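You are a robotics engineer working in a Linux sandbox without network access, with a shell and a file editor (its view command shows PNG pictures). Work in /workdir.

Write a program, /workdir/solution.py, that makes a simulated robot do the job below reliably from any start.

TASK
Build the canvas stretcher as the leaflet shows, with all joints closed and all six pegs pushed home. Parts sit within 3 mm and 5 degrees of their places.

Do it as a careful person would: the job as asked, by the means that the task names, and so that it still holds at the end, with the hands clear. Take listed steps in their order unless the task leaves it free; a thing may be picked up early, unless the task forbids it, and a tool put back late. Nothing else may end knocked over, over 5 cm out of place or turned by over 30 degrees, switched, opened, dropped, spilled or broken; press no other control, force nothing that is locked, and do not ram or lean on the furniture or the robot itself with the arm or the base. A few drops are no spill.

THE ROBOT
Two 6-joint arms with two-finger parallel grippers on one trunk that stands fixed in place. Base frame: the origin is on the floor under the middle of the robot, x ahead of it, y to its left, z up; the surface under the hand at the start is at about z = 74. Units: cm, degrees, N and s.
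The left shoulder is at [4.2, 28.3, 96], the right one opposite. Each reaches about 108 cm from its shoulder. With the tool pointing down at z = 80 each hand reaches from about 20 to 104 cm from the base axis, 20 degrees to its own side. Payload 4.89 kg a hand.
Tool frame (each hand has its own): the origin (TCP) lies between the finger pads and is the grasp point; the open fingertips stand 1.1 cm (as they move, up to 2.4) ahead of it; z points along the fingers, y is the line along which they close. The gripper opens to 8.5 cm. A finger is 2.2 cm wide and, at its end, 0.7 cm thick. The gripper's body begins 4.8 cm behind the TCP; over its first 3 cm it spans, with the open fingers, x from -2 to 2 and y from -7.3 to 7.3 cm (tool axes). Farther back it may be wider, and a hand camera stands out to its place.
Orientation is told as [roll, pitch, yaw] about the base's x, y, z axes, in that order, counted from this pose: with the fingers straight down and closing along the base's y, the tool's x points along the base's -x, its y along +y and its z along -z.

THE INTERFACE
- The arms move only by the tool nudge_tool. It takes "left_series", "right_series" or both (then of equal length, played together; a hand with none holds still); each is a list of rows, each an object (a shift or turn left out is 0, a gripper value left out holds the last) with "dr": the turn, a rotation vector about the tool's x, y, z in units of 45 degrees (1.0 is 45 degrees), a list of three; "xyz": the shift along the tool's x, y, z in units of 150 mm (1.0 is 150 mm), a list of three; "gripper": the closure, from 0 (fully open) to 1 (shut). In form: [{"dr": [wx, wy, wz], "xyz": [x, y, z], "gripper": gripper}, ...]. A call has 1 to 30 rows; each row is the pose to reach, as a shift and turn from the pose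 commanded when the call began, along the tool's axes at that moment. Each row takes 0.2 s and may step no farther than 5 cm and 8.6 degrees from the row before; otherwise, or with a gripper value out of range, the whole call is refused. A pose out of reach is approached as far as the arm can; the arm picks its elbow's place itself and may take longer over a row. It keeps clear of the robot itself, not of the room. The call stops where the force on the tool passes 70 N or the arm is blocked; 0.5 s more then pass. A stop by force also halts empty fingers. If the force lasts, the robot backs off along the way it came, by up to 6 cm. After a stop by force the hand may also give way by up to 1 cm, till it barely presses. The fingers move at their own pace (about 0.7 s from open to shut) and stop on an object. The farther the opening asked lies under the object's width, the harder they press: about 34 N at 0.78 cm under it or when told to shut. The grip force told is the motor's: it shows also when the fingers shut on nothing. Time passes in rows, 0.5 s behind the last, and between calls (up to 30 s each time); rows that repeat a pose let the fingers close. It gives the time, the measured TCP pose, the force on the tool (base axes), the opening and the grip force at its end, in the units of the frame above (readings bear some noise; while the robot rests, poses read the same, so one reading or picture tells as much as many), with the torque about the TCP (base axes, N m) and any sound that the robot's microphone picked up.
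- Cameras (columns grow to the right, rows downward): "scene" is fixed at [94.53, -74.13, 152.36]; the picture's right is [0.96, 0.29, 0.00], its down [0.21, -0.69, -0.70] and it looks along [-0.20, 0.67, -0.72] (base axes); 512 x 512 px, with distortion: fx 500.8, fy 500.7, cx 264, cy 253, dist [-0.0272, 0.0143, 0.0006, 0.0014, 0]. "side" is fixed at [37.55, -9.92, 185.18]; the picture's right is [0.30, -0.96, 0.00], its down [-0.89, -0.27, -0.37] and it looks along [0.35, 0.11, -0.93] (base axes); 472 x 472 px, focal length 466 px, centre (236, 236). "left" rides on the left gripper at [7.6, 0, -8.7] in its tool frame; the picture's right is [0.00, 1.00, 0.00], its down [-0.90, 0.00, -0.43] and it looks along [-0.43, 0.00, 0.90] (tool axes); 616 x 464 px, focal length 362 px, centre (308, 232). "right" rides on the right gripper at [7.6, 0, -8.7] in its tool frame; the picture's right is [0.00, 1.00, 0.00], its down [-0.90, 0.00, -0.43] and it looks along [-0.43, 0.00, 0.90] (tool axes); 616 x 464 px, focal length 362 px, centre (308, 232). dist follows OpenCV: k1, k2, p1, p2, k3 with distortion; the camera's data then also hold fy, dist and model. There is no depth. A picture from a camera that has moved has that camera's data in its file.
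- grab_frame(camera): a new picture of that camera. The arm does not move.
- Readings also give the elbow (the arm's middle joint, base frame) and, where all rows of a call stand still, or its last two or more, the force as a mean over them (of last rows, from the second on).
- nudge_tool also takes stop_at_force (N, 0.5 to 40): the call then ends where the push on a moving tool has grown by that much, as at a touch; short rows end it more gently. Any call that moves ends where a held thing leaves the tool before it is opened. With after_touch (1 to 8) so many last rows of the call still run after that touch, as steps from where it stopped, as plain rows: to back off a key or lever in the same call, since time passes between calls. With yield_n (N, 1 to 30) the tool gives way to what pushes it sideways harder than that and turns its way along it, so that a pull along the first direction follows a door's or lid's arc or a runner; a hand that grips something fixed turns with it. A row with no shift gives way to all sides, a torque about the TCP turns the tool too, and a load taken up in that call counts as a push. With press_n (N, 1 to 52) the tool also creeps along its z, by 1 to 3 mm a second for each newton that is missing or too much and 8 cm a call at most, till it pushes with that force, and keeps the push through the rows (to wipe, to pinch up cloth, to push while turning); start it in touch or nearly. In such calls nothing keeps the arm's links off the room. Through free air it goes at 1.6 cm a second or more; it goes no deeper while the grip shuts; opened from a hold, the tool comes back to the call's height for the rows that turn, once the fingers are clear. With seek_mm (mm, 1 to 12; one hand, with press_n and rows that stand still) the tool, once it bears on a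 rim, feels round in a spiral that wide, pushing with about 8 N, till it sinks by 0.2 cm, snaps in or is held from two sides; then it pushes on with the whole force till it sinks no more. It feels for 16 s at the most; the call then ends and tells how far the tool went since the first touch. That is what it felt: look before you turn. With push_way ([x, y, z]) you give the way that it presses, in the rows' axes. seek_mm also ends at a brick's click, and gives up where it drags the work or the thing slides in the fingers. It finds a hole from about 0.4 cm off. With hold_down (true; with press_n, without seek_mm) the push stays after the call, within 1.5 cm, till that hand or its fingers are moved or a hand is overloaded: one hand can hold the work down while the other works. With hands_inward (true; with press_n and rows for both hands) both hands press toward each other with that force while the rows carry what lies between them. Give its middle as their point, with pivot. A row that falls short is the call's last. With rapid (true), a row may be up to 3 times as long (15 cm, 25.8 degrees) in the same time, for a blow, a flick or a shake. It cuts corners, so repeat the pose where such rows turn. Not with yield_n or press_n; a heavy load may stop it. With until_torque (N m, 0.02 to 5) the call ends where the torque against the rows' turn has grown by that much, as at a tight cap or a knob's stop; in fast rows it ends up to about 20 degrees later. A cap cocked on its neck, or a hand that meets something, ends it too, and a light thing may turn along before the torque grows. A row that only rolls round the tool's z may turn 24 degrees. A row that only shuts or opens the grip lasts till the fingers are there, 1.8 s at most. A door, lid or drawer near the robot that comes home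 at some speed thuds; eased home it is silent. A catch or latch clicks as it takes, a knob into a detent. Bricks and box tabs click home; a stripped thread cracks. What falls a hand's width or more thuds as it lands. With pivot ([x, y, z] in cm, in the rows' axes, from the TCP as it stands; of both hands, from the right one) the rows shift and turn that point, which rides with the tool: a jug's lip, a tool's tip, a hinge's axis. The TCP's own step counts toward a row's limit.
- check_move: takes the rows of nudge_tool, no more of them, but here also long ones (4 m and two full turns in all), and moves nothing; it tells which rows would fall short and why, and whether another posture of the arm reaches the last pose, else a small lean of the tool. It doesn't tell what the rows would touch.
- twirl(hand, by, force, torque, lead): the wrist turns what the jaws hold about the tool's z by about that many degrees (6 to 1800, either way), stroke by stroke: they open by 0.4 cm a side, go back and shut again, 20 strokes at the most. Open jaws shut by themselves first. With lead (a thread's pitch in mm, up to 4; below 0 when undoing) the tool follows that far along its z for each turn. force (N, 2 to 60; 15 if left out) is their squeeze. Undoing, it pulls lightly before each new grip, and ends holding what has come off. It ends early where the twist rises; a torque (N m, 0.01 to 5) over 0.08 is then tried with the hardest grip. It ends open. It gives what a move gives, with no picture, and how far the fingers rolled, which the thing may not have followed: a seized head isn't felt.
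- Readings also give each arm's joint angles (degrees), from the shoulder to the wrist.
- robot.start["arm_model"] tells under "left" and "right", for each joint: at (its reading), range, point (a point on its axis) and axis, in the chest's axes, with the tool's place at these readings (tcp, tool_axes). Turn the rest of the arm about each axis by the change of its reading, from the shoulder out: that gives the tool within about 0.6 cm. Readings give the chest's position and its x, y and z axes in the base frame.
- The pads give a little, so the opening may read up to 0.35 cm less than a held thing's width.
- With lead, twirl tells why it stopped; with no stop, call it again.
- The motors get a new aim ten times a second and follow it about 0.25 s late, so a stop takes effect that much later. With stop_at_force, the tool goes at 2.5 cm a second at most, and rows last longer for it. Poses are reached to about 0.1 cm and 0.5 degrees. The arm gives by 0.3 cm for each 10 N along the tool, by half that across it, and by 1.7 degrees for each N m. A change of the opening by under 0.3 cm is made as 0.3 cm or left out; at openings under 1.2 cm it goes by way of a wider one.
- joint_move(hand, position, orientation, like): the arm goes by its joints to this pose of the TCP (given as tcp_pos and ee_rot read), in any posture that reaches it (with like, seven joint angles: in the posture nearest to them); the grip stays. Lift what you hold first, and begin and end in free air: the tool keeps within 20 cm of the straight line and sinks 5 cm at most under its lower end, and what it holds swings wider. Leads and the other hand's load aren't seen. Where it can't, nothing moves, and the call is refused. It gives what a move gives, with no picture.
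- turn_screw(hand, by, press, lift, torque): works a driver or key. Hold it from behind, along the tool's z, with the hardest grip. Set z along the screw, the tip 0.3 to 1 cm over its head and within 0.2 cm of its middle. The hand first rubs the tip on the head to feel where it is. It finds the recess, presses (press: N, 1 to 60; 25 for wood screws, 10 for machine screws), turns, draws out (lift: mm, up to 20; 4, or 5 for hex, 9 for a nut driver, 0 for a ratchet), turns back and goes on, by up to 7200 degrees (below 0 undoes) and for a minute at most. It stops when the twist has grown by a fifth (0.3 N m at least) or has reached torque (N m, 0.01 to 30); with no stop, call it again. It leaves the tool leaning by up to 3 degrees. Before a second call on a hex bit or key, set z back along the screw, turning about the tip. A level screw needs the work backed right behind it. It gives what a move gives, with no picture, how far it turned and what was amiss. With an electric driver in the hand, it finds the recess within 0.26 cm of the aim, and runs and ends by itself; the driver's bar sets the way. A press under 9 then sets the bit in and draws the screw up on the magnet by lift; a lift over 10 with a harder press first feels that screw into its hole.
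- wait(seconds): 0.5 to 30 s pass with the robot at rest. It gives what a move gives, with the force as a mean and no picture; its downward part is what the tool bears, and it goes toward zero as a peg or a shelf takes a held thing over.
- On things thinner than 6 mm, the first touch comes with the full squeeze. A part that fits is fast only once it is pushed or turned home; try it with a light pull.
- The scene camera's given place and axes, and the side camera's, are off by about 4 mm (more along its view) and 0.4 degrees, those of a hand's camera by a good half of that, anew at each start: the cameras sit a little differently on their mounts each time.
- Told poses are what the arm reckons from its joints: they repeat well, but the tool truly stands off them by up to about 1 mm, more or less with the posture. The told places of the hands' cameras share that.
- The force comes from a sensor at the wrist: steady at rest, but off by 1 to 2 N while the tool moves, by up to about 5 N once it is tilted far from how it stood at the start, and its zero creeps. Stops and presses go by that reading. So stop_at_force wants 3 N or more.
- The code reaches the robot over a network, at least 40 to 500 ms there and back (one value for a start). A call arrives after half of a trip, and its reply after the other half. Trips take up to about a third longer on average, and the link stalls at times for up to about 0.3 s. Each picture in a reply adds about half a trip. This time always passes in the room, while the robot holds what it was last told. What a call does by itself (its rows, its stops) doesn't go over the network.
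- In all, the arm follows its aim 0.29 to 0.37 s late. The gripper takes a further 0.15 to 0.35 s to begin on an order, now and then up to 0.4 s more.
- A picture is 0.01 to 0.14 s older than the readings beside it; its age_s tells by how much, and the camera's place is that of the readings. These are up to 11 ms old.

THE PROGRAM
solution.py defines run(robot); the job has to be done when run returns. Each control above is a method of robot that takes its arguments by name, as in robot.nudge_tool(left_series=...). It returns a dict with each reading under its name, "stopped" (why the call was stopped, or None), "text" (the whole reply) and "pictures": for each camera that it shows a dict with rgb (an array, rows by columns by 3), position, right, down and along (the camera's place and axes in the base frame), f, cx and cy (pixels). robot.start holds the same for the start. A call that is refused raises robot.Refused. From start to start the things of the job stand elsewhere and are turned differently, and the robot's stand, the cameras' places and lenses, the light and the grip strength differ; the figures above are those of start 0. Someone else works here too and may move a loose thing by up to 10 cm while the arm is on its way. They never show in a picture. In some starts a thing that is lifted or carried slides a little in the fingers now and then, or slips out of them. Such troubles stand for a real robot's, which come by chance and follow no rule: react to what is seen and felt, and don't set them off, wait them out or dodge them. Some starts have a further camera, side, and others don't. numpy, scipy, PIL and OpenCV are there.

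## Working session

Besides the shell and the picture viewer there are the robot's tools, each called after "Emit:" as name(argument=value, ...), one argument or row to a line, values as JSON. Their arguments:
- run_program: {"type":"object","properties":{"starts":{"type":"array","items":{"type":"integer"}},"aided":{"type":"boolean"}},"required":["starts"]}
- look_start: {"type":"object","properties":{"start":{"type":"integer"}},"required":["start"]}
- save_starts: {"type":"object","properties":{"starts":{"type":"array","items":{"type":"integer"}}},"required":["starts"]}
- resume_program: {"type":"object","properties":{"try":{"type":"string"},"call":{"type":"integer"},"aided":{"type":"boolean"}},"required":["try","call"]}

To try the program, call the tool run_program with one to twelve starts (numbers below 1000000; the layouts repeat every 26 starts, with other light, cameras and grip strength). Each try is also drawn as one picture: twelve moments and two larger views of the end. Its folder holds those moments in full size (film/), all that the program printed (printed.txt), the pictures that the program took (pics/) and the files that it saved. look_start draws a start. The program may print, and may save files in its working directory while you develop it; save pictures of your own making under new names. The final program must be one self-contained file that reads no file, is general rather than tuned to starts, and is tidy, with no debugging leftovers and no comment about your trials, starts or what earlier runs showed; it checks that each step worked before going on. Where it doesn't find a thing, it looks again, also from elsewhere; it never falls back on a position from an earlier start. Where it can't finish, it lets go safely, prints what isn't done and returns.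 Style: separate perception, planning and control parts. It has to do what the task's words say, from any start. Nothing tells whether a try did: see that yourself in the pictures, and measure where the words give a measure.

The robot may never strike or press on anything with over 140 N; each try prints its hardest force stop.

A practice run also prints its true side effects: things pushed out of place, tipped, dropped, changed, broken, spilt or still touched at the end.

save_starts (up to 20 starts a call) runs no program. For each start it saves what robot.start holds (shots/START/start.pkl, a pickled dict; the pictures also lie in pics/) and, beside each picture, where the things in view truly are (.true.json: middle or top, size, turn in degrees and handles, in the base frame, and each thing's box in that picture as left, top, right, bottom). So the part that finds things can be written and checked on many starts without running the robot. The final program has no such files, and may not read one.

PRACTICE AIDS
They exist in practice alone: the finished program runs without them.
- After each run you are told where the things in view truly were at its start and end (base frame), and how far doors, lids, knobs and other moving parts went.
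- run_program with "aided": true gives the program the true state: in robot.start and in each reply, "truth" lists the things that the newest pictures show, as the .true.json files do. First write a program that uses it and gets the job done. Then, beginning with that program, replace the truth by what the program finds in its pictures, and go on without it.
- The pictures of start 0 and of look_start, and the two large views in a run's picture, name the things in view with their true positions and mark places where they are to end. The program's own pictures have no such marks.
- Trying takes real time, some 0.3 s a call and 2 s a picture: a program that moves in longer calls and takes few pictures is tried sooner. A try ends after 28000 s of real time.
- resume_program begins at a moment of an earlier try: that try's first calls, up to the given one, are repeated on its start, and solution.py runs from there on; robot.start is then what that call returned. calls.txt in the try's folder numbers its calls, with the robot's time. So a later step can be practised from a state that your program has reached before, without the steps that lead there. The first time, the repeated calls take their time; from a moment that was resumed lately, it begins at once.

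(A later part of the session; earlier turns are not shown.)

Emit:
run_program(
  starts=[4,9,10,11,12,19,21,14,15],
  aided=true,
)

```text
start 4: the program ran to its end; ended at 1342 s after 673 calls; force stops 0; side effects: none; picture: runs/018_start4/film.png
truly, at the start (base frame, cm): long stretcher bar middle [84.0, -25.0, 75.8], turned -90.0 degrees; short stretcher bar middle [68.8, 21.5, 75.8], turned -91.0 degrees; short stretcher bar middle [78.6, 30.0, 75.8], turned -88.0 degrees; short stretcher bar middle [97.5, 32.4, 75.8], turned -122.0 degrees; stretcher peg middle [95.9, -31.4, 76.3], turned -97.0 degrees; stretcher peg middle [94.3, -51.3, 74.7], turned -90.0 degrees; stretcher peg middle [74.9, -41.0, 76.3], turned 151.0 degrees; stretcher peg middle [70.9, -9.9, 76.3], turned 82.0 degrees; stretcher peg middle [87.5, -48.9, 74.7], turned 29.0 degrees; stretcher peg middle [86.2, -29.1, 76.3], turned 154.0 degrees; long stretcher bar middle [82.2, -2.4, 75.8], turned 29.0 degrees
truly, at the end (base frame, cm): long stretcher bar middle [84.2, -31.8, 75.8], turned -90.0 degrees; short stretcher bar middle [97.4, -21.5, 75.8], turned -90.0 degrees; short stretcher bar middle [84.1, -21.5, 75.8], turned -90.0 degrees; short stretcher bar middle [70.8, -21.5, 75.8], turned -90.0 degrees; stretcher peg middle [97.5, -31.8, 76.5], turned -85.0 degrees; stretcher peg middle [97.5, -11.2, 76.5], turned -90.0 degrees; stretcher peg middle [70.9, -11.2, 76.5], turned 180.0 degrees; stretcher peg middle [70.9, -31.8, 76.5], turned 42.0 degrees; stretcher peg middle [84.2, -11.2, 76.5], turned -30.0 degrees; stretcher peg middle [84.1, -31.8, 76.5], turned 150.0 degrees; long stretcher bar middle [84.2, -11.2, 75.8], turned 90.0 degrees
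 48 at [ 84.05 -11.19  80.25]
 588     · right {'press_n': 48}  dF [-14.7  -5.1  48.2] miss [-0.01  0.01 -0.05] w 0.0 
 588   < press #91 [ 84.04 -11.18  80.2 ] 
 589 > set_peg long bar[ 70.718 -11.232  76.7  ]
 592   < inspect #92 right peg [[ 78.01 -40.51  76.4 ] axis [0. 0. 1.]] err [ 0.01  0.09 -0.  ] tilt 0
 597   < take #92 right w 1.41 open 3.0 cost 3.1 at [ 78.   -40.51  79.25] yaw -105 lean 0 F [-0.3  0.   0.2]
 600   held peg #93 tip moved [-0.055  0.     0.002] axis [0.013 0.    0.   ]
 608 > press_peg ('second', -1)
 615   · right {'stop_at_force': 5} stopped in row 17 (rig dF [ 0.  -0.5  1. ] miss [-0.004  0.043  0.25 ] w 0.0 
 615   > press 48 at [ 70.71 -11.16  80.28]
 616     · right {'press_n': 48}  dF [-12.5  -4.2  45.4] miss [ 0.02 -0.01 -0.1 ] w 0.0 
 616   < press #93 [ 70.73 -11.17  80.18] 
 617 > set_peg long bar[ 97.314 -11.201  76.7  ]
 619   < inspect #94 right peg [[ 90.02 -40.44  76.4 ] axis [0. 0. 1.]] err [ 0.02  0.06 -0.  ] tilt 0
 624   < take #94 right w 1.37 open 3.0 cost 5.5 at [ 89.67 -40.8   79.46] yaw -135 lean 24 F [-0.7  1.7  1.1]
 627   held peg #95 tip moved [ 0.004 -0.005  0.003] axis [ 0.007 -0.     0.003]
 635 > press_peg ('second', 1)
 642   · right {'stop_at_force': 5}  dF [-0.8  0.6  3.4] miss [-0.009  0.014  0.223] w 0.0 
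 642   > press 48 at [ 97.42 -11.17  80.49]
 643     · right {'press_n': 48}  dF [-10.8  -1.4  43.6] miss [0.001 0.004 0.163] w 0.0 
 643   < press #95 [ 97.43 -11.18  80.43] 
 650 < review #97 A [0.14 1.72 75.80 yaw 0.11] rack [84.02 -38.03 76.60 yaw -0.14] gaps {0: -0.022, 1: -0.008, -1: -0.057} tips [-0.04, -0.03, -0.1] B [[-0.04, -0.04, -0.04], [-0.03, -0.04, -0.06]]
The stretcher is built: all joints are closed and all six pegs are home.
 651 > survey 
 672 < survey #107 
          peg rack[84.01 -37.99 76.60 yaw 0.03]
          long bar[84.15 -11.21 75.80 yaw -0.05]
          long bar[84.13 -31.79 75.80 yaw 0.04]
          short bar[97.40 -21.53 75.80 yaw 89.88]
          short bar[84.12 -21.50 75.80 yaw 89.87]
          short bar[70.82 -21.48 75.80 yaw 89.91]
          [ 84.2 -11.2  76.5]/0 [ 84.1 -31.9  76.5]/0 [ 97.5 -11.2  76.5]/0 [ 70.8 -11.2  76.5]/0 [ 70.7 -32.   76.5]/0 [ 97.5 -32.   76.5]/0
 672 A [0.13 1.70 75.80 yaw 0.01] rack [84.01 -37.99 76.60 yaw 0.03] gaps {1: -0.05, 0: -0.013, -1: 0.019} tips [0.02, 0.03, 0.0] B [[0.03, 0.03, 0.03], [-0.0, -0.03, -0.05]] [True, True, True, True, True, True]
 673 real time 1342 pictures 107 {'pic': 88, 'move': 1189} cpu 48 MB 235

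start 9: the program ran to its end; ended at 1352 s after 719 calls; force stops 0; side effects: none; picture: runs/018_start9/film.png
truly, at the start (base frame, cm): long stretcher bar middle [73.5, -7.9, 75.8], turned 69.0 degrees; short stretcher bar middle [62.1, 30.0, 75.5], turned -90.0 degrees; short stretcher bar middle [77.9, 32.1, 75.8], turned -82.0 degrees; short stretcher bar middle [92.7, 35.6, 75.8], turned 47.0 degrees; stretcher peg middle [70.0, -30.6, 76.3], turned 45.0 degrees; stretcher peg middle [89.5, -35.4, 76.3], turned -47.0 degrees; stretcher peg middle [74.3, -30.4, 76.3], turned 114.0 degrees; stretcher peg middle [90.1, -44.1, 76.3], turned -147.0 degrees; stretcher peg middle [93.6, -40.1, 76.3], turned -51.0 degrees; stretcher peg middle [66.7, -19.2, 76.3], turned 159.0 degrees; long stretcher bar middle [79.0, 10.0, 75.8], turned -90.0 degrees; stretcher work board middle [79.0, -1.0, 75.3], turned -90.0 degrees
truly, at the end (base frame, cm): long stretcher bar middle [79.1, -31.8, 75.8], turned 90.0 degrees; short stretcher bar middle [79.1, -21.5, 75.8], turned -90.0 degrees; short stretcher bar middle [92.4, -21.4, 75.8], turned -90.0 degrees; short stretcher bar middle [65.8, -21.5, 75.8], turned -90.0 degrees; stretcher peg middle [79.1, -31.8, 76.5], turned 43.0 degrees; stretcher peg middle [79.2, -11.2, 76.5], turned -22.0 degrees; stretcher peg middle [65.8, -31.8, 76.5], turned 120.0 degrees; stretcher peg middle [92.5, -11.2, 76.5], turned -136.0 degrees; stretcher peg middle [92.4, -31.7, 76.5], turned -30.0 degrees; stretcher peg middle [65.9, -11.2, 76.5], turned -180.0 degrees; long stretcher bar middle [79.2, -11.2, 75.8], turned -90.0 degrees
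ess 48 at [ 78.9  -11.09  80.31]
 626     · right {'press_n': 48}  dF [-14.2  -4.9  48.1] miss [ 0.    0.01 -0.06] w 0.0 
 626   < press #96 [ 78.9  -11.08  80.25] 
 627 > set_peg long bar[ 65.626 -11.134  76.7  ]
 629   < inspect #97 right peg [[ 73.08 -40.42  76.4 ] axis [0. 0. 1.]] err [ 0.08  0.08 -0.  ] tilt 0
 637   < take #97 right w 1.36 open 3.0 cost 3.1 at [ 73.07 -40.48  79.24] yaw -120 lean 0 F [-0.9  0.3  0.3]
 640   held peg #98 tip moved [0.104 0.001 0.005] axis [0.02 0.   0.  ]
 648 > press_peg ('second', -1)
 655   · right {'stop_at_force': 5} stopped in row 17 (rig dF [0.1 0.  1.1] miss [-0.037  0.029  0.27 ] w 0.0 
 655   > press 48 at [ 65.66 -11.08  80.3 ]
 656     · right {'press_n': 48}  dF [-12.9  -5.3  47.7] miss [ 0.01  0.02 -0.06] w 0.0 
 656   < press #98 [ 65.67 -11.06  80.24] 
 657 > set_peg long bar[ 92.297 -10.948  76.7  ]
 659   < inspect #99 right peg [[ 85.03 -40.34  76.4 ] axis [0. 0. 1.]] err [ 0.03  0.06 -0.  ] tilt 0
 671   < take #99 right w 1.36 open 3.0 cost 4.3 at [ 84.83 -40.58  79.43] yaw -120 lean 12 F [-0.5  0.5  0.2]
 674   held peg #100 tip moved [0.014 0.009 0.005] axis [0.016 0.    0.004]
 682 > press_peg ('second', 1)
 689   · right {'stop_at_force': 5} stopped in row 17 (rig dF [0.3 0.  1.8] miss [-0.046  0.056  0.314] w 0.0 
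 689   > press 48 at [ 92.44 -10.42  80.52]
 690     · right {'press_n': 48}  dF [-11.3  -1.5  45.4] miss [ 0.06  0.04 -0.11] w 0.0 
 690   < press #100 [ 92.5  -10.38  80.41] 
 696 < review #102 A [0.06 1.76 75.80 yaw 0.09] rack [79.06 -37.96 76.60 yaw 0.21] gaps {1: -0.127, -1: 0.151, 0: -0.007} tips [0.23, 0.15, 0.14] B [[0.22, 0.22, 0.22], [0.02, -0.01, -0.05]]
The stretcher is built: all joints are closed and all six pegs are home.
 697 > survey 
 718 < survey #112 
          peg rack[79.10 -37.95 76.60 yaw 0.06]
          long bar[79.13 -11.10 75.80 yaw 0.25]
          long bar[79.18 -31.70 75.80 yaw 0.30]
          short bar[79.13 -21.40 75.80 yaw 90.02]
          short bar[92.40 -21.38 75.80 yaw 90.10]
          short bar[65.85 -21.41 75.80 yaw 90.06]
          [ 79.1 -11.1  76.5]/0 [ 79.2 -31.8  76.5]/0 [ 65.8 -11.2  76.5]/0 [ 92.5 -31.7  76.5]/0 [ 92.5 -11.   76.5]/0 [ 65.7 -31.9  76.5]/0
 718 A [0.10 1.74 75.80 yaw 0.24] rack [79.10 -37.95 76.60 yaw 0.06] gaps {0: 0.003, 1: -0.044, -1: 0.06} tips [0.07, 0.05, 0.01] B [[0.05, 0.05, 0.05], [0.02, 0.01, -0.01]] [True, True, True, True, True, True]
 719 real time 1306 pictures 112 {'pic': 60, 'move': 1174} cpu 54 MB 235

start 10: the program ran to its end; ended at 1843 s after 933 calls; force stops 0; side effects: none; picture: runs/018_start10/film.png
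truly, at the start (base frame, cm): long stretcher bar middle [38.7, -68.9, 75.8], turned -152.0 degrees; short stretcher bar middle [78.7, -20.3, 75.8], turned -147.0 degrees; short stretcher bar middle [79.9, -31.8, 75.8], turned -135.0 degrees; short stretcher bar middle [88.8, -35.7, 75.8], turned -139.0 degrees; stretcher peg middle [45.7, -61.2, 76.3], turned 80.0 degrees; stretcher peg middle [41.0, -59.0, 76.3], turned -107.0 degrees; stretcher peg middle [21.5, -70.8, 76.3], turned -111.0 degrees; stretcher peg middle [39.3, -52.9, 76.3], turned -70.0 degrees; stretcher peg middle [28.8, -70.5, 76.3], turned -135.0 degrees; stretcher peg middle [44.3, -53.7, 76.3], turned 177.0 degrees; long stretcher bar middle [61.5, -48.8, 75.8], turned -111.0 degrees
truly, at the end (base frame, cm): long stretcher bar middle [37.3, -75.2, 75.8], turned -135.0 degrees; short stretcher bar middle [35.0, -58.5, 75.8], turned -135.0 degrees; short stretcher bar middle [54.0, -77.2, 75.8], turned -135.0 degrees; short stretcher bar middle [44.5, -67.8, 75.8], turned -135.0 degrees; stretcher peg middle [27.8, -65.8, 76.5], turned 44.0 degrees; stretcher peg middle [46.7, -84.5, 76.5], turned -120.0 degrees; stretcher peg middle [51.8, -60.6, 76.5], turned -60.0 degrees; stretcher peg middle [42.3, -51.2, 76.5], turned 45.0 degrees; stretcher peg middle [61.3, -69.9, 76.5], turned -104.0 degrees; stretcher peg middle [37.3, -75.2, 76.5], turned 135.0 degrees; long stretcher bar middle [51.8, -60.5, 75.8], turned -135.0 degrees
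.28]
 850     · right {'press_n': 48}  dF [-9.1  6.1 47.5] miss [ 0.03  0.01 -0.07] w 0.0 
 850   < press #133 [ 51.65 -60.54  80.21] 
 851 > set_peg long bar[ 42.207 -51.122  76.7  ]
 853   < inspect #134 right peg [[ 26.78 -77.08  76.4 ] axis [ 0. -0.  1.]] err [-0.02  0.02 -0.  ] tilt 0
 861   < take #134 right w 1.4 open 3.0 cost 3.1 at [ 26.82 -77.04  79.28] yaw -210 lean 0 F [1.3 0.2 0.1]
 864   held peg #135 tip moved [-0.008  0.003  0.003] axis [0.016 0.    0.   ]
 872 > press_peg ('second', -1)
 879   · right {'stop_at_force': 5} stopped in row 17 (rig dF [ 0.1 -0.2  1.6] miss [0.008 0.03  0.25 ] w 0.0 
 879   > press 48 at [ 42.19 -51.11  80.28]
 880     · right {'press_n': 48}  dF [-8.   4.8 48.1] miss [ 0.02  0.01 -0.08] w 0.0 
 880   < press #135 [ 42.21 -51.1   80.2 ] 
 881 > set_peg long bar[ 61.098 -69.842  76.7  ]
 883   < inspect #136 right peg [[ 35.29 -85.5   76.4 ] axis [ 0. -0.  1.]] err [-0.01 -0.   -0.  ] tilt 0
 891   < take #136 right w 1.37 open 3.0 cost 3.1 at [ 35.31 -85.49  79.32] yaw -195 lean 0 F [ 0.1 -0.2  0.3]
 894   held peg #137 tip moved [-0.055  0.006  0.005] axis [0.022 0.    0.   ]
 902 > press_peg ('second', 1)
 905   · right {'stop_at_force': 5} stopped in row 17 (rig dF [-0.2 -0.6  1.5] miss [0.037 0.009 0.25 ] w 0.0 
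 905   > press 48 at [ 61.17 -69.85  80.28]
 906     · right {'press_n': 48}  dF [-9.8  6.9 46.3] miss [ 0.03 -0.03 -0.09] w 0.0 
 906   < press #137 [ 61.2  -69.88  80.19] 
 911 < review #139 A [0.17 1.73 75.80 yaw 0.15] rack [32.75 -79.47 76.60 yaw -44.89] gaps {0: -0.015, -1: -0.001, 1: 0.004} tips [0.02, -0.01, -0.08] B [[-0.03, -0.03, -0.03], [-0.05, -0.03, -0.01]]
The stretcher is built: all joints are closed and all six pegs are home.
 912 > survey 
 932 < survey #149 
          peg rack[32.68 -79.42 76.60 yaw -44.81]
          long bar[37.20 -75.11 75.80 yaw -44.77]
          long bar[51.70 -60.55 75.80 yaw -44.69]
          short bar[35.00 -58.44 75.80 yaw 45.18]
          short bar[53.84 -77.18 75.80 yaw 45.11]
          short bar[44.44 -67.82 75.80 yaw 45.17]
          [ 51.7 -60.6  76.5]/0 [ 61.2 -69.9  76.5]/0 [ 42.2 -51.2  76.5]/0 [ 46.6 -84.6  76.5]/0 [ 37.1 -75.2  76.5]/0 [ 27.5 -65.8  76.5]/0
 932 A [0.16 1.74 75.80 yaw 0.04] rack [32.68 -79.42 76.60 yaw -44.81] gaps {-1: -0.012, 1: -0.05, 0: -0.024} tips [0.02, 0.02, 0.0] B [[0.04, 0.04, 0.04], [-0.07, -0.05, -0.03]] [True, True, True, True, True, True]
 933 real time 1667 pictures 149 {'pic': 117, 'move': 1454} cpu 79 MB 208

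start 11: the program ran to its end; ended at 1699 s after 868 calls; force stops 0; side effects: none; picture: runs/018_start11/film.png
truly, at the start (base frame, cm): long stretcher bar middle [79.0, -25.0, 75.8], turned -90.0 degrees; short stretcher bar middle [70.5, -0.1, 75.8], turned 18.0 degrees; short stretcher bar middle [81.0, 32.1, 75.8], turned 102.0 degrees; short stretcher bar middle [89.0, 29.0, 75.8], turned -90.0 degrees; stretcher peg middle [87.2, -28.7, 76.3], turned 173.0 degrees; stretcher peg middle [66.5, -39.1, 76.3], turned -168.0 degrees; stretcher peg middle [94.3, -20.1, 76.3], turned 163.0 degrees; stretcher peg middle [73.5, -18.1, 76.3], turned 89.0 degrees; stretcher peg middle [73.7, -29.6, 76.3], turned -10.0 degrees; stretcher peg middle [84.8, -19.1, 76.3], turned 151.0 degrees; long stretcher bar middle [79.0, 10.0, 75.8], turned -90.0 degrees; stretcher work board middle [79.0, -1.0, 75.3], turned -90.0 degrees
truly, at the end (base frame, cm): long stretcher bar middle [79.1, -31.8, 75.8], turned -90.0 degrees; short stretcher bar middle [92.3, -21.5, 75.8], turned -90.0 degrees; short stretcher bar middle [65.7, -21.4, 75.8], turned 90.0 degrees; short stretcher bar middle [79.0, -21.5, 75.8], turned -90.0 degrees; stretcher peg middle [79.1, -31.8, 76.5], turned 179.0 degrees; stretcher peg middle [65.7, -11.1, 76.5], turned -150.0 degrees; stretcher peg middle [92.3, -11.2, 76.5], turned 165.0 degrees; stretcher peg middle [65.8, -31.8, 76.5], turned 76.0 degrees; stretcher peg middle [79.1, -11.1, 76.5], turned -1.0 degrees; stretcher peg middle [92.4, -31.8, 76.5], turned 136.0 degrees; long stretcher bar middle [79.1, -11.1, 75.8], turned -90.0 degrees
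s 48 at [ 78.98 -11.26  80.31]
 779     · right {'press_n': 48}  dF [-13.3  -4.9  45.8] miss [-0.01  0.02 -0.07] w 0.0 
 779   < press #131 [ 78.97 -11.24  80.24] 
 780 > set_peg long bar[ 65.637 -11.193  76.7  ]
 782   < inspect #132 right peg [[ 73.04 -40.46  76.4 ] axis [0. 0. 1.]] err [ 0.04  0.04 -0.  ] tilt 0
 794   < take #132 right w 1.4 open 3.0 cost 3.1 at [ 73.07 -40.42  79.31] yaw -120 lean 0 F [-0.7 -0.2  1.4]
 797   held peg #133 tip moved [-0.029 -0.003  0.004] axis [ 0.022 -0.     0.   ]
 805 > press_peg ('second', -1)
 812   · right {'stop_at_force': 5}  dF [-0.2 -0.1  3.8] miss [ 0.026 -0.011  0.24 ] w 0.0 
 812   > press 48 at [ 65.71 -11.11  80.27]
 813     · right {'press_n': 48}  dF [-11.2  -4.6  42.2] miss [ 0.046 -0.001  0.19 ] w 0.0 
 813   < press #133 [ 65.73 -11.1   80.22] 
 814 > set_peg long bar[ 92.284 -11.105  76.7  ]
 816   < inspect #134 right peg [[ 85.12 -40.42  76.4 ] axis [0. 0. 1.]] err [ 0.02 -0.02 -0.  ] tilt 0
 820   < take #134 right w 1.37 open 3.0 cost 4.3 at [ 85.04 -40.64  79.47] yaw -120 lean 12 F [-0.1 -0.4  1.6]
 823   held peg #135 tip moved [-0.049 -0.003 -0.009] axis [0.013 0.    0.003]
 831 > press_peg ('second', 1)
 838   · right {'stop_at_force': 5}  dF [-0.7  0.   2.7] miss [-0.022 -0.043  0.234] w 0.0 
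 838   > press 48 at [ 92.46 -10.66  80.44]
 839     · right {'press_n': 48}  dF [-12.2  -2.1  44.1] miss [ 0.018 -0.023  0.174] w 0.0 
 839   < press #135 [ 92.5  -10.64  80.38] 
 845 < review #137 A [0.03 1.70 75.80 yaw -0.07] rack [79.08 -38.03 76.60 yaw 0.11] gaps {0: 0.037, -1: -0.002, 1: 0.08} tips [-0.05, -0.08, -0.14] B [[-0.06, -0.06, -0.06], [0.09, 0.07, 0.06]]
The stretcher is built: all joints are closed and all six pegs are home.
 846 > survey 
 867 < survey #147 
          peg rack[79.04 -37.97 76.60 yaw 0.08]
          long bar[79.07 -11.17 75.80 yaw -0.02]
          long bar[79.12 -31.74 75.80 yaw -0.03]
          short bar[79.06 -21.46 75.80 yaw 90.04]
          short bar[92.36 -21.41 75.80 yaw 90.18]
          short bar[65.78 -21.49 75.80 yaw 90.16]
          [ 79.1 -11.1  76.5]/0 [ 65.6 -11.1  76.5]/0 [ 92.4 -11.2  76.5]/0 [ 79.1 -31.9  76.5]/0 [ 65.8 -31.9  76.5]/0 [ 92.5 -32.   76.5]/0
 867 A [0.09 1.73 75.80 yaw -0.11] rack [79.04 -37.97 76.60 yaw 0.08] gaps {0: -0.015, 1: 0.032, -1: -0.059} tips [-0.08, -0.08, -0.11] B [[-0.05, -0.05, -0.05], [-0.03, -0.03, -0.03]] [True, True, True, True, True, True]
 868 real time 1546 pictures 147 {'pic': 90, 'move': 1365} cpu 87 MB 235

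start 12: the program ran to its end; ended at 1642 s after 822 calls; force stops 0; side effects: none; picture: runs/018_start12/film.png
truly, at the start (base frame, cm): long stretcher bar middle [94.4, -35.5, 75.8], turned 94.0 degrees; short stretcher bar middle [69.7, -0.1, 75.8], turned 83.0 degrees; short stretcher bar middle [87.3, 8.7, 75.8], turned -91.0 degrees; short stretcher bar middle [94.4, 33.7, 75.8], turned -131.0 degrees; stretcher peg middle [73.9, -35.3, 76.3], turned -46.0 degrees; stretcher peg middle [93.5, -40.5, 76.3], turned -76.0 degrees; stretcher peg middle [67.2, -26.2, 75.4], turned 24.0 degrees; stretcher peg middle [81.2, -57.6, 74.7], turned -174.0 degrees; stretcher peg middle [70.1, -36.6, 76.3], turned 115.0 degrees; stretcher peg middle [69.7, -49.1, 76.3], turned 79.0 degrees; long stretcher bar middle [85.0, -23.1, 75.8], turned -114.0 degrees; stretcher work board middle [84.0, -6.0, 75.3], turned -90.0 degrees
truly, at the end (base frame, cm): long stretcher bar middle [84.1, -36.8, 75.8], turned 90.0 degrees; short stretcher bar middle [84.1, -26.5, 75.8], turned 90.0 degrees; short stretcher bar middle [97.4, -26.5, 75.8], turned -90.0 degrees; short stretcher bar middle [70.8, -26.5, 75.8], turned -90.0 degrees; stretcher peg middle [70.8, -16.2, 76.5], turned -30.0 degrees; stretcher peg middle [97.4, -36.8, 76.5], turned -104.0 degrees; stretcher peg middle [84.1, -36.8, 76.5], turned 3.0 degrees; stretcher peg middle [97.4, -16.2, 76.5], turned 138.0 degrees; stretcher peg middle [70.8, -36.8, 76.5], turned 106.0 degrees; stretcher peg middle [84.1, -16.2, 76.5], turned 96.0 degrees; long stretcher bar middle [84.1, -16.2, 75.8], turned 90.0 degrees
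48 at [ 84.03 -16.21  80.27]
 730     · right {'press_n': 48}  dF [-13.8  -3.6  47.2] miss [ 0.02  0.04 -0.04] w 0.0 
 730   < press #124 [ 84.05 -16.17  80.23] 
 731 > set_peg long bar[ 70.75  -16.204  76.7  ]
 734   < inspect #125 right peg [[ 78.   -45.44  76.4 ] axis [0. 0. 1.]] err [-0.    0.06 -0.  ] tilt 0
 746   < take #125 right w 1.4 open 3.0 cost 3.1 at [ 77.98 -45.42  79.26] yaw -105 lean 0 F [-0.2 -0.1 -0.4]
 749   held peg #126 tip moved [-0.028  0.003  0.004] axis [ 0.019 -0.     0.   ]
 757 > press_peg ('second', -1)
 764   · right {'stop_at_force': 5}  dF [-0.8  0.3  4.5] miss [ 0.016 -0.016  0.27 ] w 0.0 
 764   > press 48 at [ 70.7  -16.19  80.3 ]
 765     · right {'press_n': 48}  dF [-12.6  -4.   44.3] miss [0.046 0.004 0.16 ] w 0.0 
 765   < press #126 [ 70.73 -16.17  80.19] 
 766 > set_peg long bar[ 97.284 -16.179  76.7  ]
 768   < inspect #127 right peg [[ 90.16 -45.51  76.4 ] axis [0. 0. 1.]] err [ 0.06 -0.01 -0.  ] tilt 0
 772   < take #127 right w 1.4 open 3.0 cost 4.3 at [ 89.93 -45.64  79.41] yaw -150 lean 12 F [0.2 0.2 0.5]
 775   held peg #128 tip moved [-0.078  0.005 -0.013] axis [0.005 0.    0.001]
 783 > press_peg ('second', 1)
 790   · right {'stop_at_force': 5} stopped in row 17 (rig dF [-0.2 -0.1  1.3] miss [ 0.042 -0.016  0.254] w 0.0 
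 790   > press 48 at [ 97.84 -15.81  80.46]
 791     · right {'press_n': 48}  dF [-10.   -1.   47.2] miss [ 0.02  0.01 -0.1 ] w 0.0 
 791   < press #128 [ 97.86 -15.8   80.36] 
 798 < review #130 A [0.05 1.72 75.80 yaw -0.06] rack [84.05 -43.04 76.60 yaw 0.11] gaps {0: -0.01, -1: 0.049, 1: -0.096} tips [0.1, 0.04, 0.03] B [[0.09, 0.09, 0.09], [-0.0, -0.02, -0.04]]
The stretcher is built: all joints are closed and all six pegs are home.
 799 > survey 
 820 < survey #140 
          peg rack[84.06 -42.98 76.60 yaw 0.06]
          long bar[84.12 -16.18 75.80 yaw 0.04]
          long bar[84.13 -36.75 75.80 yaw 0.09]
          short bar[84.09 -26.46 75.80 yaw 89.99]
          short bar[97.37 -26.45 75.80 yaw 90.07]
          short bar[70.81 -26.46 75.80 yaw 90.00]
          [ 84.1 -16.2  76.5]/0 [ 97.5 -16.2  76.5]/0 [ 97.5 -36.8  76.5]/0 [ 84.1 -36.8  76.5]/0 [ 70.8 -16.2  76.5]/0 [ 70.7 -36.9  76.5]/0
 820 A [0.08 1.73 75.80 yaw 0.03] rack [84.06 -42.98 76.60 yaw 0.06] gaps {0: -0.012, 1: -0.017, -1: 0.009} tips [0.01, -0.01, -0.04] B [[0.01, 0.01, 0.01], [-0.01, -0.02, -0.04]] [True, True, True, True, True, True]
 822 real time 1526 pictures 140 {'pic': 103, 'move': 1321} cpu 83 MB 235

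start 19: the program ran to its end; ended at 1245 s after 588 calls; force stops 0; side effects: none; picture: runs/018_start19/film.png
truly, at the start (base frame, cm): long stretcher bar middle [89.0, -25.0, 75.8], turned -90.0 degrees; short stretcher bar middle [79.0, 29.0, 75.8], turned -90.0 degrees; short stretcher bar middle [90.9, 32.1, 75.8], turned 101.0 degrees; short stretcher bar middle [103.1, 27.1, 75.8], turned 93.0 degrees; stretcher peg middle [75.1, -42.1, 76.3], turned -65.0 degrees; stretcher peg middle [83.1, -17.8, 76.3], turned -14.0 degrees; stretcher peg middle [91.2, -13.7, 76.3], turned 18.0 degrees; stretcher peg middle [97.1, -33.1, 76.4], turned 102.0 degrees; stretcher peg middle [85.3, -13.5, 76.3], turned 9.0 degrees; stretcher peg middle [73.5, -33.8, 76.3], turned -78.0 degrees; long stretcher bar middle [88.7, -0.7, 75.8], turned 58.0 degrees; stretcher work board middle [89.0, -1.0, 75.3], turned -90.0 degrees
truly, at the end (base frame, cm): long stretcher bar middle [82.4, -31.8, 75.8], turned -90.0 degrees; short stretcher bar middle [79.0, 29.0, 75.8], turned -90.0 degrees; short stretcher bar middle [90.9, 32.1, 75.8], turned 100.0 degrees; short stretcher bar middle [105.4, 27.1, 75.7], turned 93.0 degrees; stretcher peg middle [83.0, -40.5, 76.4], turned -60.0 degrees; stretcher peg middle [89.0, -35.5, 76.4], turned -30.0 degrees; stretcher peg middle [95.0, -35.5, 76.4], turned 0.0 degrees; stretcher peg middle [95.1, -40.5, 76.4], turned 97.0 degrees; stretcher peg middle [83.0, -35.5, 76.4], turned 0.0 degrees; stretcher peg middle [88.9, -40.6, 76.4], turned -90.0 degrees; long stretcher bar middle [88.9, 2.4, 75.8], turned 90.0 degrees

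 513     > clear_round short bar[105.33 27.08 75.74 yaw 92.43 p 0.9 r 25.6]
Looking again: a short bar is in the way and cannot be moved
 513 > recover 
 515 > survey 
 537 < survey #155 
          peg rack[89.04 -38.07 76.60 yaw 0.13]
          long bar[88.91 2.44 75.80 yaw -0.10]
          long bar[82.40 -31.82 75.80 yaw 0.04]
          short bar[78.95 29.07 75.80 yaw 89.94]
          short bar[90.90 32.16 75.80 yaw 100.42]
          short bar[105.32 27.07 75.81 yaw 92.52 p 1.0 r 26.2]
          [ 83.1 -35.5  76.4]/0 [ 95.1 -40.5  76.4]/0 [ 89.  -35.5  76.4]/0 [ 89.  -40.6  76.4]/0 [ 95.1 -35.5  76.4]/0 [ 83.  -40.5  76.4]/0
 537 > bring short bar[105.32 27.07 75.81 yaw 92.52 p 1.0 r 26.2]
 537   > park short bar[105.32 27.07 75.81 yaw 92.52 p 1.0 r 26.2]
 537     > clear_round short bar[105.32 27.07 75.81 yaw 92.52 p 1.0 r 26.2]
Looking again: a short bar is in the way and cannot be moved
 537 > recover 
 539 > survey 
 561 < survey #165 
          peg rack[89.01 -38.05 76.60 yaw 0.04]
          long bar[88.91 2.44 75.80 yaw -0.12]
          long bar[82.39 -31.82 75.80 yaw 0.12]
          short bar[78.93 29.05 75.80 yaw 89.98]
          short bar[90.88 32.16 75.80 yaw 100.40]
          short bar[105.39 27.11 75.64 yaw 92.07 p 0.2 r 25.8]
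          [ 83.1 -35.5  76.4]/0 [ 89.  -35.5  76.4]/0 [ 95.1 -35.5  76.4]/0 [ 95.1 -40.5  76.4]/0 [ 89.  -40.6  76.4]/0 [ 83.  -40.5  76.4]/0
 561 > bring short bar[105.39 27.11 75.64 yaw 92.07 p 0.2 r 25.8]
 561   > park short bar[105.39 27.11 75.64 yaw 92.07 p 0.2 r 25.8]
 561     > clear_round short bar[105.39 27.11 75.64 yaw 92.07 p 0.2 r 25.8]
Looking again: a short bar is in the way and cannot be moved
 561 > recover 
Stopped: the work makes no headway. Not done: 3 short bars to join, the second long bar to join, 6 pegs to push home.
 563 > recover 
 566 > survey 
 587 < survey #175 
          peg rack[89.01 -38.03 76.60 yaw 0.06]
          long bar[88.94 2.43 75.80 yaw -0.12]
          long bar[82.39 -31.81 75.80 yaw 0.08]
          short bar[78.93 29.06 75.80 yaw 89.89]
          short bar[90.89 32.15 75.80 yaw 100.39]
          short bar[105.33 27.09 75.74 yaw 92.36 p 0.9 r 26.1]
          [ 83.1 -35.5  76.4]/0 [ 89.  -35.5  76.4]/0 [ 95.1 -35.5  76.4]/0 [ 89.  -40.6  76.4]/0 [ 95.1 -40.5  76.4]/0 [ 83.1 -40.5  76.4]/0
 587 A [-6.61 1.73 75.80 yaw 0.01] rack [89.01 -38.03 76.60 yaw 0.06] gaps {} [False, False, False, False, False, False]
 588 real time 1135 pictures 175 {'pic': 86, 'move': 866} cpu 166 MB 235

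start 21: the program ran to its end; ended at 1483 s after 799 calls; force stops 0; side effects: none; picture: runs/018_start21/film.png
truly, at the start (base frame, cm): long stretcher bar middle [84.0, -25.0, 75.8], turned -90.0 degrees; short stretcher bar middle [77.0, 26.3, 75.8], turned 89.0 degrees; short stretcher bar middle [83.7, 36.0, 75.8], turned 92.0 degrees; short stretcher bar middle [94.0, 29.0, 75.8], turned -90.0 degrees; stretcher peg middle [85.8, -14.9, 76.3], turned 9.0 degrees; stretcher peg middle [69.6, -20.0, 76.3], turned 171.0 degrees; stretcher peg middle [70.5, -10.9, 76.3], turned -158.0 degrees; stretcher peg middle [72.4, -15.1, 76.3], turned -27.0 degrees; stretcher peg middle [72.0, -41.8, 76.3], turned 93.0 degrees; stretcher peg middle [75.4, -17.7, 76.3], turned -98.0 degrees; long stretcher bar middle [88.3, 0.0, 75.8], turned 49.0 degrees; stretcher work board middle [84.0, -1.0, 75.3], turned -90.0 degrees
truly, at the end (base frame, cm): long stretcher bar middle [84.1, -31.8, 75.8], turned -90.0 degrees; short stretcher bar middle [97.4, -21.5, 75.8], turned 90.0 degrees; short stretcher bar middle [70.8, -21.5, 75.8], turned 90.0 degrees; short stretcher bar middle [84.1, -21.5, 75.8], turned -90.0 degrees; stretcher peg middle [84.1, -31.8, 76.5], turned 0.0 degrees; stretcher peg middle [84.0, -11.2, 76.5], turned 180.0 degrees; stretcher peg middle [70.8, -31.8, 76.5], turned 180.0 degrees; stretcher peg middle [97.5, -31.8, 76.5], turned -43.0 degrees; stretcher peg middle [97.4, -11.2, 76.5], turned -29.0 degrees; stretcher peg middle [70.8, -11.2, 76.5], turned -91.0 degrees; long stretcher bar middle [84.1, -11.2, 75.8], turned 90.0 degrees
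3.91 -11.2   80.29]
 708     · right {'press_n': 48}  dF [-12.9  -4.2  46.5] miss [ 0.01  0.03 -0.09] w 0.0 
 708   < press #104 [ 83.92 -11.17  80.2 ] 
 709 > set_peg long bar[ 70.634 -11.226  76.7  ]
 712   < inspect #105 right peg [[ 78.   -40.44  76.4 ] axis [0. 0. 1.]] err [-0.    0.06 -0.  ] tilt 0
 723   < take #105 right w 1.4 open 3.0 cost 3.1 at [ 77.92 -40.39  79.33] yaw -105 lean 0 F [-0.7  0.3  0. ]
 726   held peg #106 tip moved [0.015 0.001 0.003] axis [ 0.018 -0.     0.   ]
 734 > press_peg ('second', -1)
 738   · right {'stop_at_force': 5} stopped in row 17 (rig dF [-0.3  0.1  1.3] miss [ 0.006 -0.033  0.24 ] w 0.0 
 738   > press 48 at [ 70.6  -11.22  80.27]
 739     · right {'press_n': 48}  dF [-13.   -5.2  47. ] miss [ 0.05  0.05 -0.07] w 0.0 
 739   < press #106 [ 70.65 -11.17  80.2 ] 
 740 > set_peg long bar[ 97.194 -11.16   76.7  ]
 742   < inspect #107 right peg [[ 89.97 -40.41  76.4 ] axis [-0. -0.  1.]] err [-0.13  0.09 -0.  ] tilt 0
 754   < take #107 right w 1.4 open 3.0 cost 4.3 at [ 89.83 -40.28  79.37] yaw -15 lean 12 F [-0.2  0.2  1. ]
 757   held peg #108 tip moved [-0.087 -0.009  0.019] axis [ 0.003 -0.    -0.001]
 765 > press_peg ('second', 1)
 769   · right {'stop_at_force': 5}  dF [-0.1  0.   3.2] miss [0.07  0.023 0.233] w 0.0 
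 769   > press 48 at [ 97.4  -11.17  80.5 ]
 770     · right {'press_n': 48}  dF [-9.9 -2.9 42.8] miss [0.05  0.033 0.163] w 0.0 
 770   < press #108 [ 97.38 -11.16  80.43] 
 776 < review #110 A [0.14 1.74 75.80 yaw 0.31] rack [84.02 -37.95 76.60 yaw -0.20] gaps {0: -0.037, 1: 0.023, -1: -0.112} tips [-0.13, -0.12, -0.19] B [[-0.12, -0.12, -0.12], [-0.05, -0.07, -0.1]]
The stretcher is built: all joints are closed and all six pegs are home.
 777 > survey 
 798 < survey #120 
          peg rack[84.00 -37.97 76.60 yaw -0.00]
          long bar[84.02 -11.13 75.80 yaw -0.03]
          long bar[84.07 -31.74 75.80 yaw 0.04]
          short bar[84.03 -21.44 75.80 yaw 90.16]
          short bar[97.32 -21.40 75.80 yaw 90.16]
          short bar[70.72 -21.48 75.80 yaw 90.18]
          [ 84.  -11.1  76.5]/0 [ 97.4 -11.1  76.5]/0 [ 70.6 -11.1  76.5]/0 [ 97.5 -31.8  76.5]/0 [ 84.1 -31.9  76.5]/0 [ 70.7 -31.9  76.5]/0
 798 A [0.07 1.73 75.80 yaw 0.04] rack [84.00 -37.97 76.60 yaw -0.00] gaps {0: 0.006, 1: 0.034, -1: -0.028} tips [-0.08, -0.06, -0.06] B [[-0.04, -0.04, -0.04], [0.03, 0.01, -0.0]] [True, True, True, True, True, True]
 799 real time 1378 pictures 120 {'pic': 67, 'move': 1240} cpu 55 MB 235

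start 14: the program ran to its end; ended at 1235 s after 644 calls; force stops 0; side effects: none; picture: runs/018_start14/film.png
truly, at the start (base frame, cm): long stretcher bar middle [65.7, -37.3, 75.8], turned -179.0 degrees; short stretcher bar middle [61.9, 26.3, 75.5], turned -90.0 degrees; short stretcher bar middle [79.0, 29.0, 75.8], turned -90.0 degrees; short stretcher bar middle [86.4, 30.3, 75.8], turned 98.0 degrees; stretcher peg middle [93.9, -17.2, 76.3], turned 55.0 degrees; stretcher peg middle [87.2, -10.2, 76.3], turned -167.0 degrees; stretcher peg middle [73.2, -29.5, 76.3], turned 54.0 degrees; stretcher peg middle [91.5, -37.5, 76.3], turned -65.0 degrees; stretcher peg middle [80.5, -19.7, 76.3], turned -108.0 degrees; stretcher peg middle [83.6, -44.0, 76.3], turned -177.0 degrees; long stretcher bar middle [81.0, 6.4, 75.8], turned -117.0 degrees; stretcher work board middle [79.0, -1.0, 75.3], turned -90.0 degrees
truly, at the end (base frame, cm): long stretcher bar middle [79.1, -31.7, 75.8], turned -90.0 degrees; short stretcher bar middle [79.0, -21.4, 75.8], turned -90.0 degrees; short stretcher bar middle [92.3, -21.4, 75.8], turned -90.0 degrees; short stretcher bar middle [65.7, -21.4, 75.8], turned 90.0 degrees; stretcher peg middle [79.1, -11.1, 76.5], turned 64.0 degrees; stretcher peg middle [92.3, -31.7, 76.5], turned 180.0 degrees; stretcher peg middle [65.7, -31.7, 76.5], turned 67.0 degrees; stretcher peg middle [92.4, -11.1, 76.5], turned -42.0 degrees; stretcher peg middle [79.1, -31.7, 76.5], turned -120.0 degrees; stretcher peg middle [65.8, -11.1, 76.5], turned -150.0 degrees; long stretcher bar middle [79.1, -11.1, 75.8], turned -90.0 degrees
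-11.11  80.3 ]
 562     · right {'press_n': 48}  dF [-13.7  -4.3  45.6] miss [ 0.    0.04 -0.07] w 0.0 
 562   < press #88 [ 79.05 -11.07  80.23] 
 563 > set_peg long bar[ 65.712 -11.098  76.7  ]
 565   < inspect #89 right peg [[ 73.06 -40.5   76.4 ] axis [0. 0. 1.]] err [ 0.06 -0.   -0.  ] tilt 0
 573   < take #89 right w 1.4 open 3.0 cost 3.1 at [ 73.01 -40.51  79.28] yaw -105 lean 0 F [-0.2  0.1  1.2]
 576   held peg #90 tip moved [ 0.022 -0.008  0.004] axis [ 0.019 -0.     0.   ]
 584 > press_peg ('second', -1)
 587   · right {'stop_at_force': 5} stopped in row 17 (rig dF [0.5 0.2 1.6] miss [-0.043  0.069  0.27 ] w 0.0 
 587   > press 48 at [ 65.7  -11.04  80.3 ]
 588     · right {'press_n': 48}  dF [-12.4  -5.   45.5] miss [ 0.03  0.02 -0.08] w 0.0 
 588   < press #90 [ 65.73 -11.02  80.22] 
 589 > set_peg long bar[ 92.343 -11.179  76.7  ]
 591   < inspect #91 right peg [[ 85.07 -40.47  76.4 ] axis [0. 0. 1.]] err [ 0.07  0.03 -0.  ] tilt 0
 599   < take #91 right w 1.4 open 3.0 cost 4.4 at [ 84.98 -40.68  79.39] yaw -105 lean 12 F [ 0.3 -0.8  0.8]
 602   held peg #92 tip moved [-0.074  0.002 -0.014] axis [0.016 0.    0.003]
 610 > press_peg ('second', 1)
 614   · right {'stop_at_force': 5} stopped in row 17 (rig dF [-0.4  0.1  1.6] miss [ 0.007 -0.022  0.254] w 0.0 
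 614   > press 48 at [ 92.39 -10.57  80.46]
 615     · right {'press_n': 48}  dF [-10.9  -1.6  45.7] miss [-0.01  0.03 -0.09] w 0.0 
 615   < press #92 [ 92.38 -10.54  80.37] 
 621 < review #94 A [0.04 1.79 75.80 yaw -0.04] rack [79.09 -38.03 76.60 yaw -0.05] gaps {-1: 0.059, 1: 0.035, 0: 0.027} tips [0.02, -0.03, -0.06] B [[0.01, 0.01, 0.01], [0.03, 0.05, 0.08]]
The stretcher is built: all joints are closed and all six pegs are home.
 622 > survey 
 643 < survey #104 
          peg rack[79.12 -38.01 76.60 yaw -0.03]
          long bar[79.15 -11.06 75.80 yaw -0.03]
          long bar[79.15 -31.70 75.80 yaw -0.15]
          short bar[79.11 -21.38 75.80 yaw 90.01]
          short bar[65.81 -21.37 75.80 yaw 89.93]
          short bar[92.42 -21.39 75.80 yaw 89.96]
          [ 79.1 -11.   76.5]/0 [ 92.5 -11.   76.5]/0 [ 65.8 -11.1  76.5]/0 [ 92.5 -31.9  76.5]/0 [ 79.2 -31.8  76.5]/0 [ 65.8 -31.8  76.5]/0
 643 A [0.03 1.81 75.80 yaw -0.12] rack [79.12 -38.01 76.60 yaw -0.03] gaps {0: 0.02, -1: 0.001, 1: 0.045} tips [-0.08, -0.1, -0.08] B [[-0.06, -0.06, -0.06], [0.01, 0.04, 0.07]] [True, True, True, True, True, True]
 644 real time 1249 pictures 104 {'pic': 60, 'move': 1134} cpu 50 MB 235

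start 15: the program ran to its end; ended at 1303 s after 657 calls; force stops 0; side effects: none; picture: runs/018_start15/film.png
truly, at the start (base frame, cm): long stretcher bar middle [89.6, -42.1, 75.8], turned -3.0 degrees; short stretcher bar middle [70.6, 30.3, 75.8], turned -117.0 degrees; short stretcher bar middle [82.2, 27.4, 75.8], turned -95.0 degrees; short stretcher bar middle [89.0, 24.0, 75.8], turned -90.0 degrees; stretcher peg middle [68.5, -26.0, 76.3], turned 146.0 degrees; stretcher peg middle [64.5, -25.3, 76.3], turned 39.0 degrees; stretcher peg middle [79.0, -16.7, 76.3], turned -36.0 degrees; stretcher peg middle [77.9, -53.1, 74.7], turned -6.0 degrees; stretcher peg middle [69.7, -20.7, 76.3], turned 140.0 degrees; stretcher peg middle [64.0, -36.2, 76.3], turned 95.0 degrees; long stretcher bar middle [71.5, -3.5, 75.8], turned -3.0 degrees; stretcher work board middle [79.0, -6.0, 75.3], turned -90.0 degrees
truly, at the end (base frame, cm): long stretcher bar middle [79.2, -36.8, 75.8], turned 90.0 degrees; short stretcher bar middle [65.8, -26.5, 75.8], turned -90.0 degrees; short stretcher bar middle [79.1, -26.5, 75.8], turned -90.0 degrees; short stretcher bar middle [92.4, -26.5, 75.8], turned 90.0 degrees; stretcher peg middle [79.1, -16.2, 76.5], turned 149.0 degrees; stretcher peg middle [65.8, -16.2, 76.5], turned 60.0 degrees; stretcher peg middle [79.2, -36.8, 76.5], turned -54.0 degrees; stretcher peg middle [92.3, -16.1, 76.5], turned 45.0 degrees; stretcher peg middle [92.5, -36.8, 76.5], turned 135.0 degrees; stretcher peg middle [65.9, -36.8, 76.5], turned 90.0 degrees; long stretcher bar middle [79.0, -16.2, 75.8], turned -90.0 degrees
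-0.027  0.19 ] w 0.0 
 566   > press 48 at [ 78.94 -16.24  80.22]
 567     · right {'press_n': 48}  dF [-14.6  -5.2  45.2] miss [0.018 0.013 0.15 ] w 0.0 
 567   < press #86 [ 78.95 -16.2   80.18] 
 568 > set_peg long bar[ 65.632 -16.235  76.7  ]
 570   < inspect #87 right peg [[ 73.06 -45.63  76.4 ] axis [0. 0. 1.]] err [-0.04 -0.03 -0.  ] tilt 0
 575   < take #87 right w 1.36 open 3.0 cost 3.1 at [ 73.07 -45.57  79.31] yaw -120 lean 0 F [0.  0.2 0.5]
 578   held peg #88 tip moved [-0.027  0.004  0.003] axis [0.016 0.    0.   ]
 586 > press_peg ('second', -1)
 593   · right {'stop_at_force': 5}  dF [-1.1  0.1  3.6] miss [0.021 0.02  0.2  ] w 0.0 
 593   > press 48 at [ 65.69 -16.22  80.23]
 594     · right {'press_n': 48}  dF [-10.3  -1.4  43.1] miss [0.041 0.04  0.14 ] w 0.0 
 594   < press #88 [ 65.71 -16.2   80.17] 
 595 > set_peg long bar[ 92.269 -16.14   76.7  ]
 597   < inspect #89 right peg [[ 85.08 -45.54  76.4 ] axis [0. 0. 1.]] err [-0.02 -0.04 -0.  ] tilt 0
 609   < take #89 right w 1.36 open 3.0 cost 3.1 at [ 85.06 -45.54  79.28] yaw -120 lean 0 F [-0.1 -0.1  0.3]
 612   held peg #90 tip moved [-0.071  0.009  0.003] axis [0.023 0.    0.   ]
 620 > press_peg ('second', 1)
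 627   · right {'stop_at_force': 5}  dF [ 0.  -0.6  4. ] miss [-0.003  0.009  0.2  ] w 0.0 
 627   > press 48 at [ 92.33 -16.21  80.23]
 628     · right {'press_n': 48}  dF [-12.8  -3.1  44.6] miss [0.007 0.039 0.14 ] w 0.0 
 628   < press #90 [ 92.34 -16.18  80.17] 
 634 < review #92 A [0.14 1.74 75.80 yaw 0.18] rack [79.08 -43.07 76.60 yaw -0.04] gaps {1: 0.081, 0: 0.017, -1: -0.032} tips [-0.1, -0.13, -0.16] B [[-0.12, -0.12, -0.12], [0.05, 0.03, 0.02]]
The stretcher is built: all joints are closed and all six pegs are home.
 635 > survey 
 656 < survey #102 
          peg rack[79.05 -43.08 76.60 yaw 0.01]
          long bar[79.18 -36.84 75.80 yaw 0.10]
          long bar[79.05 -16.18 75.80 yaw 0.11]
          short bar[79.11 -26.51 75.80 yaw 90.39]
          short bar[92.39 -26.42 75.80 yaw 90.39]
          short bar[65.82 -26.59 75.80 yaw 90.35]
          [ 79.1 -16.2  76.5]/0 [ 92.4 -16.1  76.5]/0 [ 65.7 -16.2  76.5]/0 [ 65.8 -37.   76.5]/0 [ 92.6 -37.   76.5]/0 [ 79.2 -37.   76.5]/0
 656 A [0.13 1.74 75.80 yaw 0.09] rack [79.05 -43.08 76.60 yaw 0.01] gaps {0: 0.034, 1: 0.103, -1: -0.026} tips [-0.11, -0.12, -0.14] B [[-0.1, -0.1, -0.1], [0.06, 0.07, 0.07]] [True, True, True, True, True, True]
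 657 real time 1287 pictures 102 {'pic': 72, 'move': 1154} cpu 49 MB 235
```

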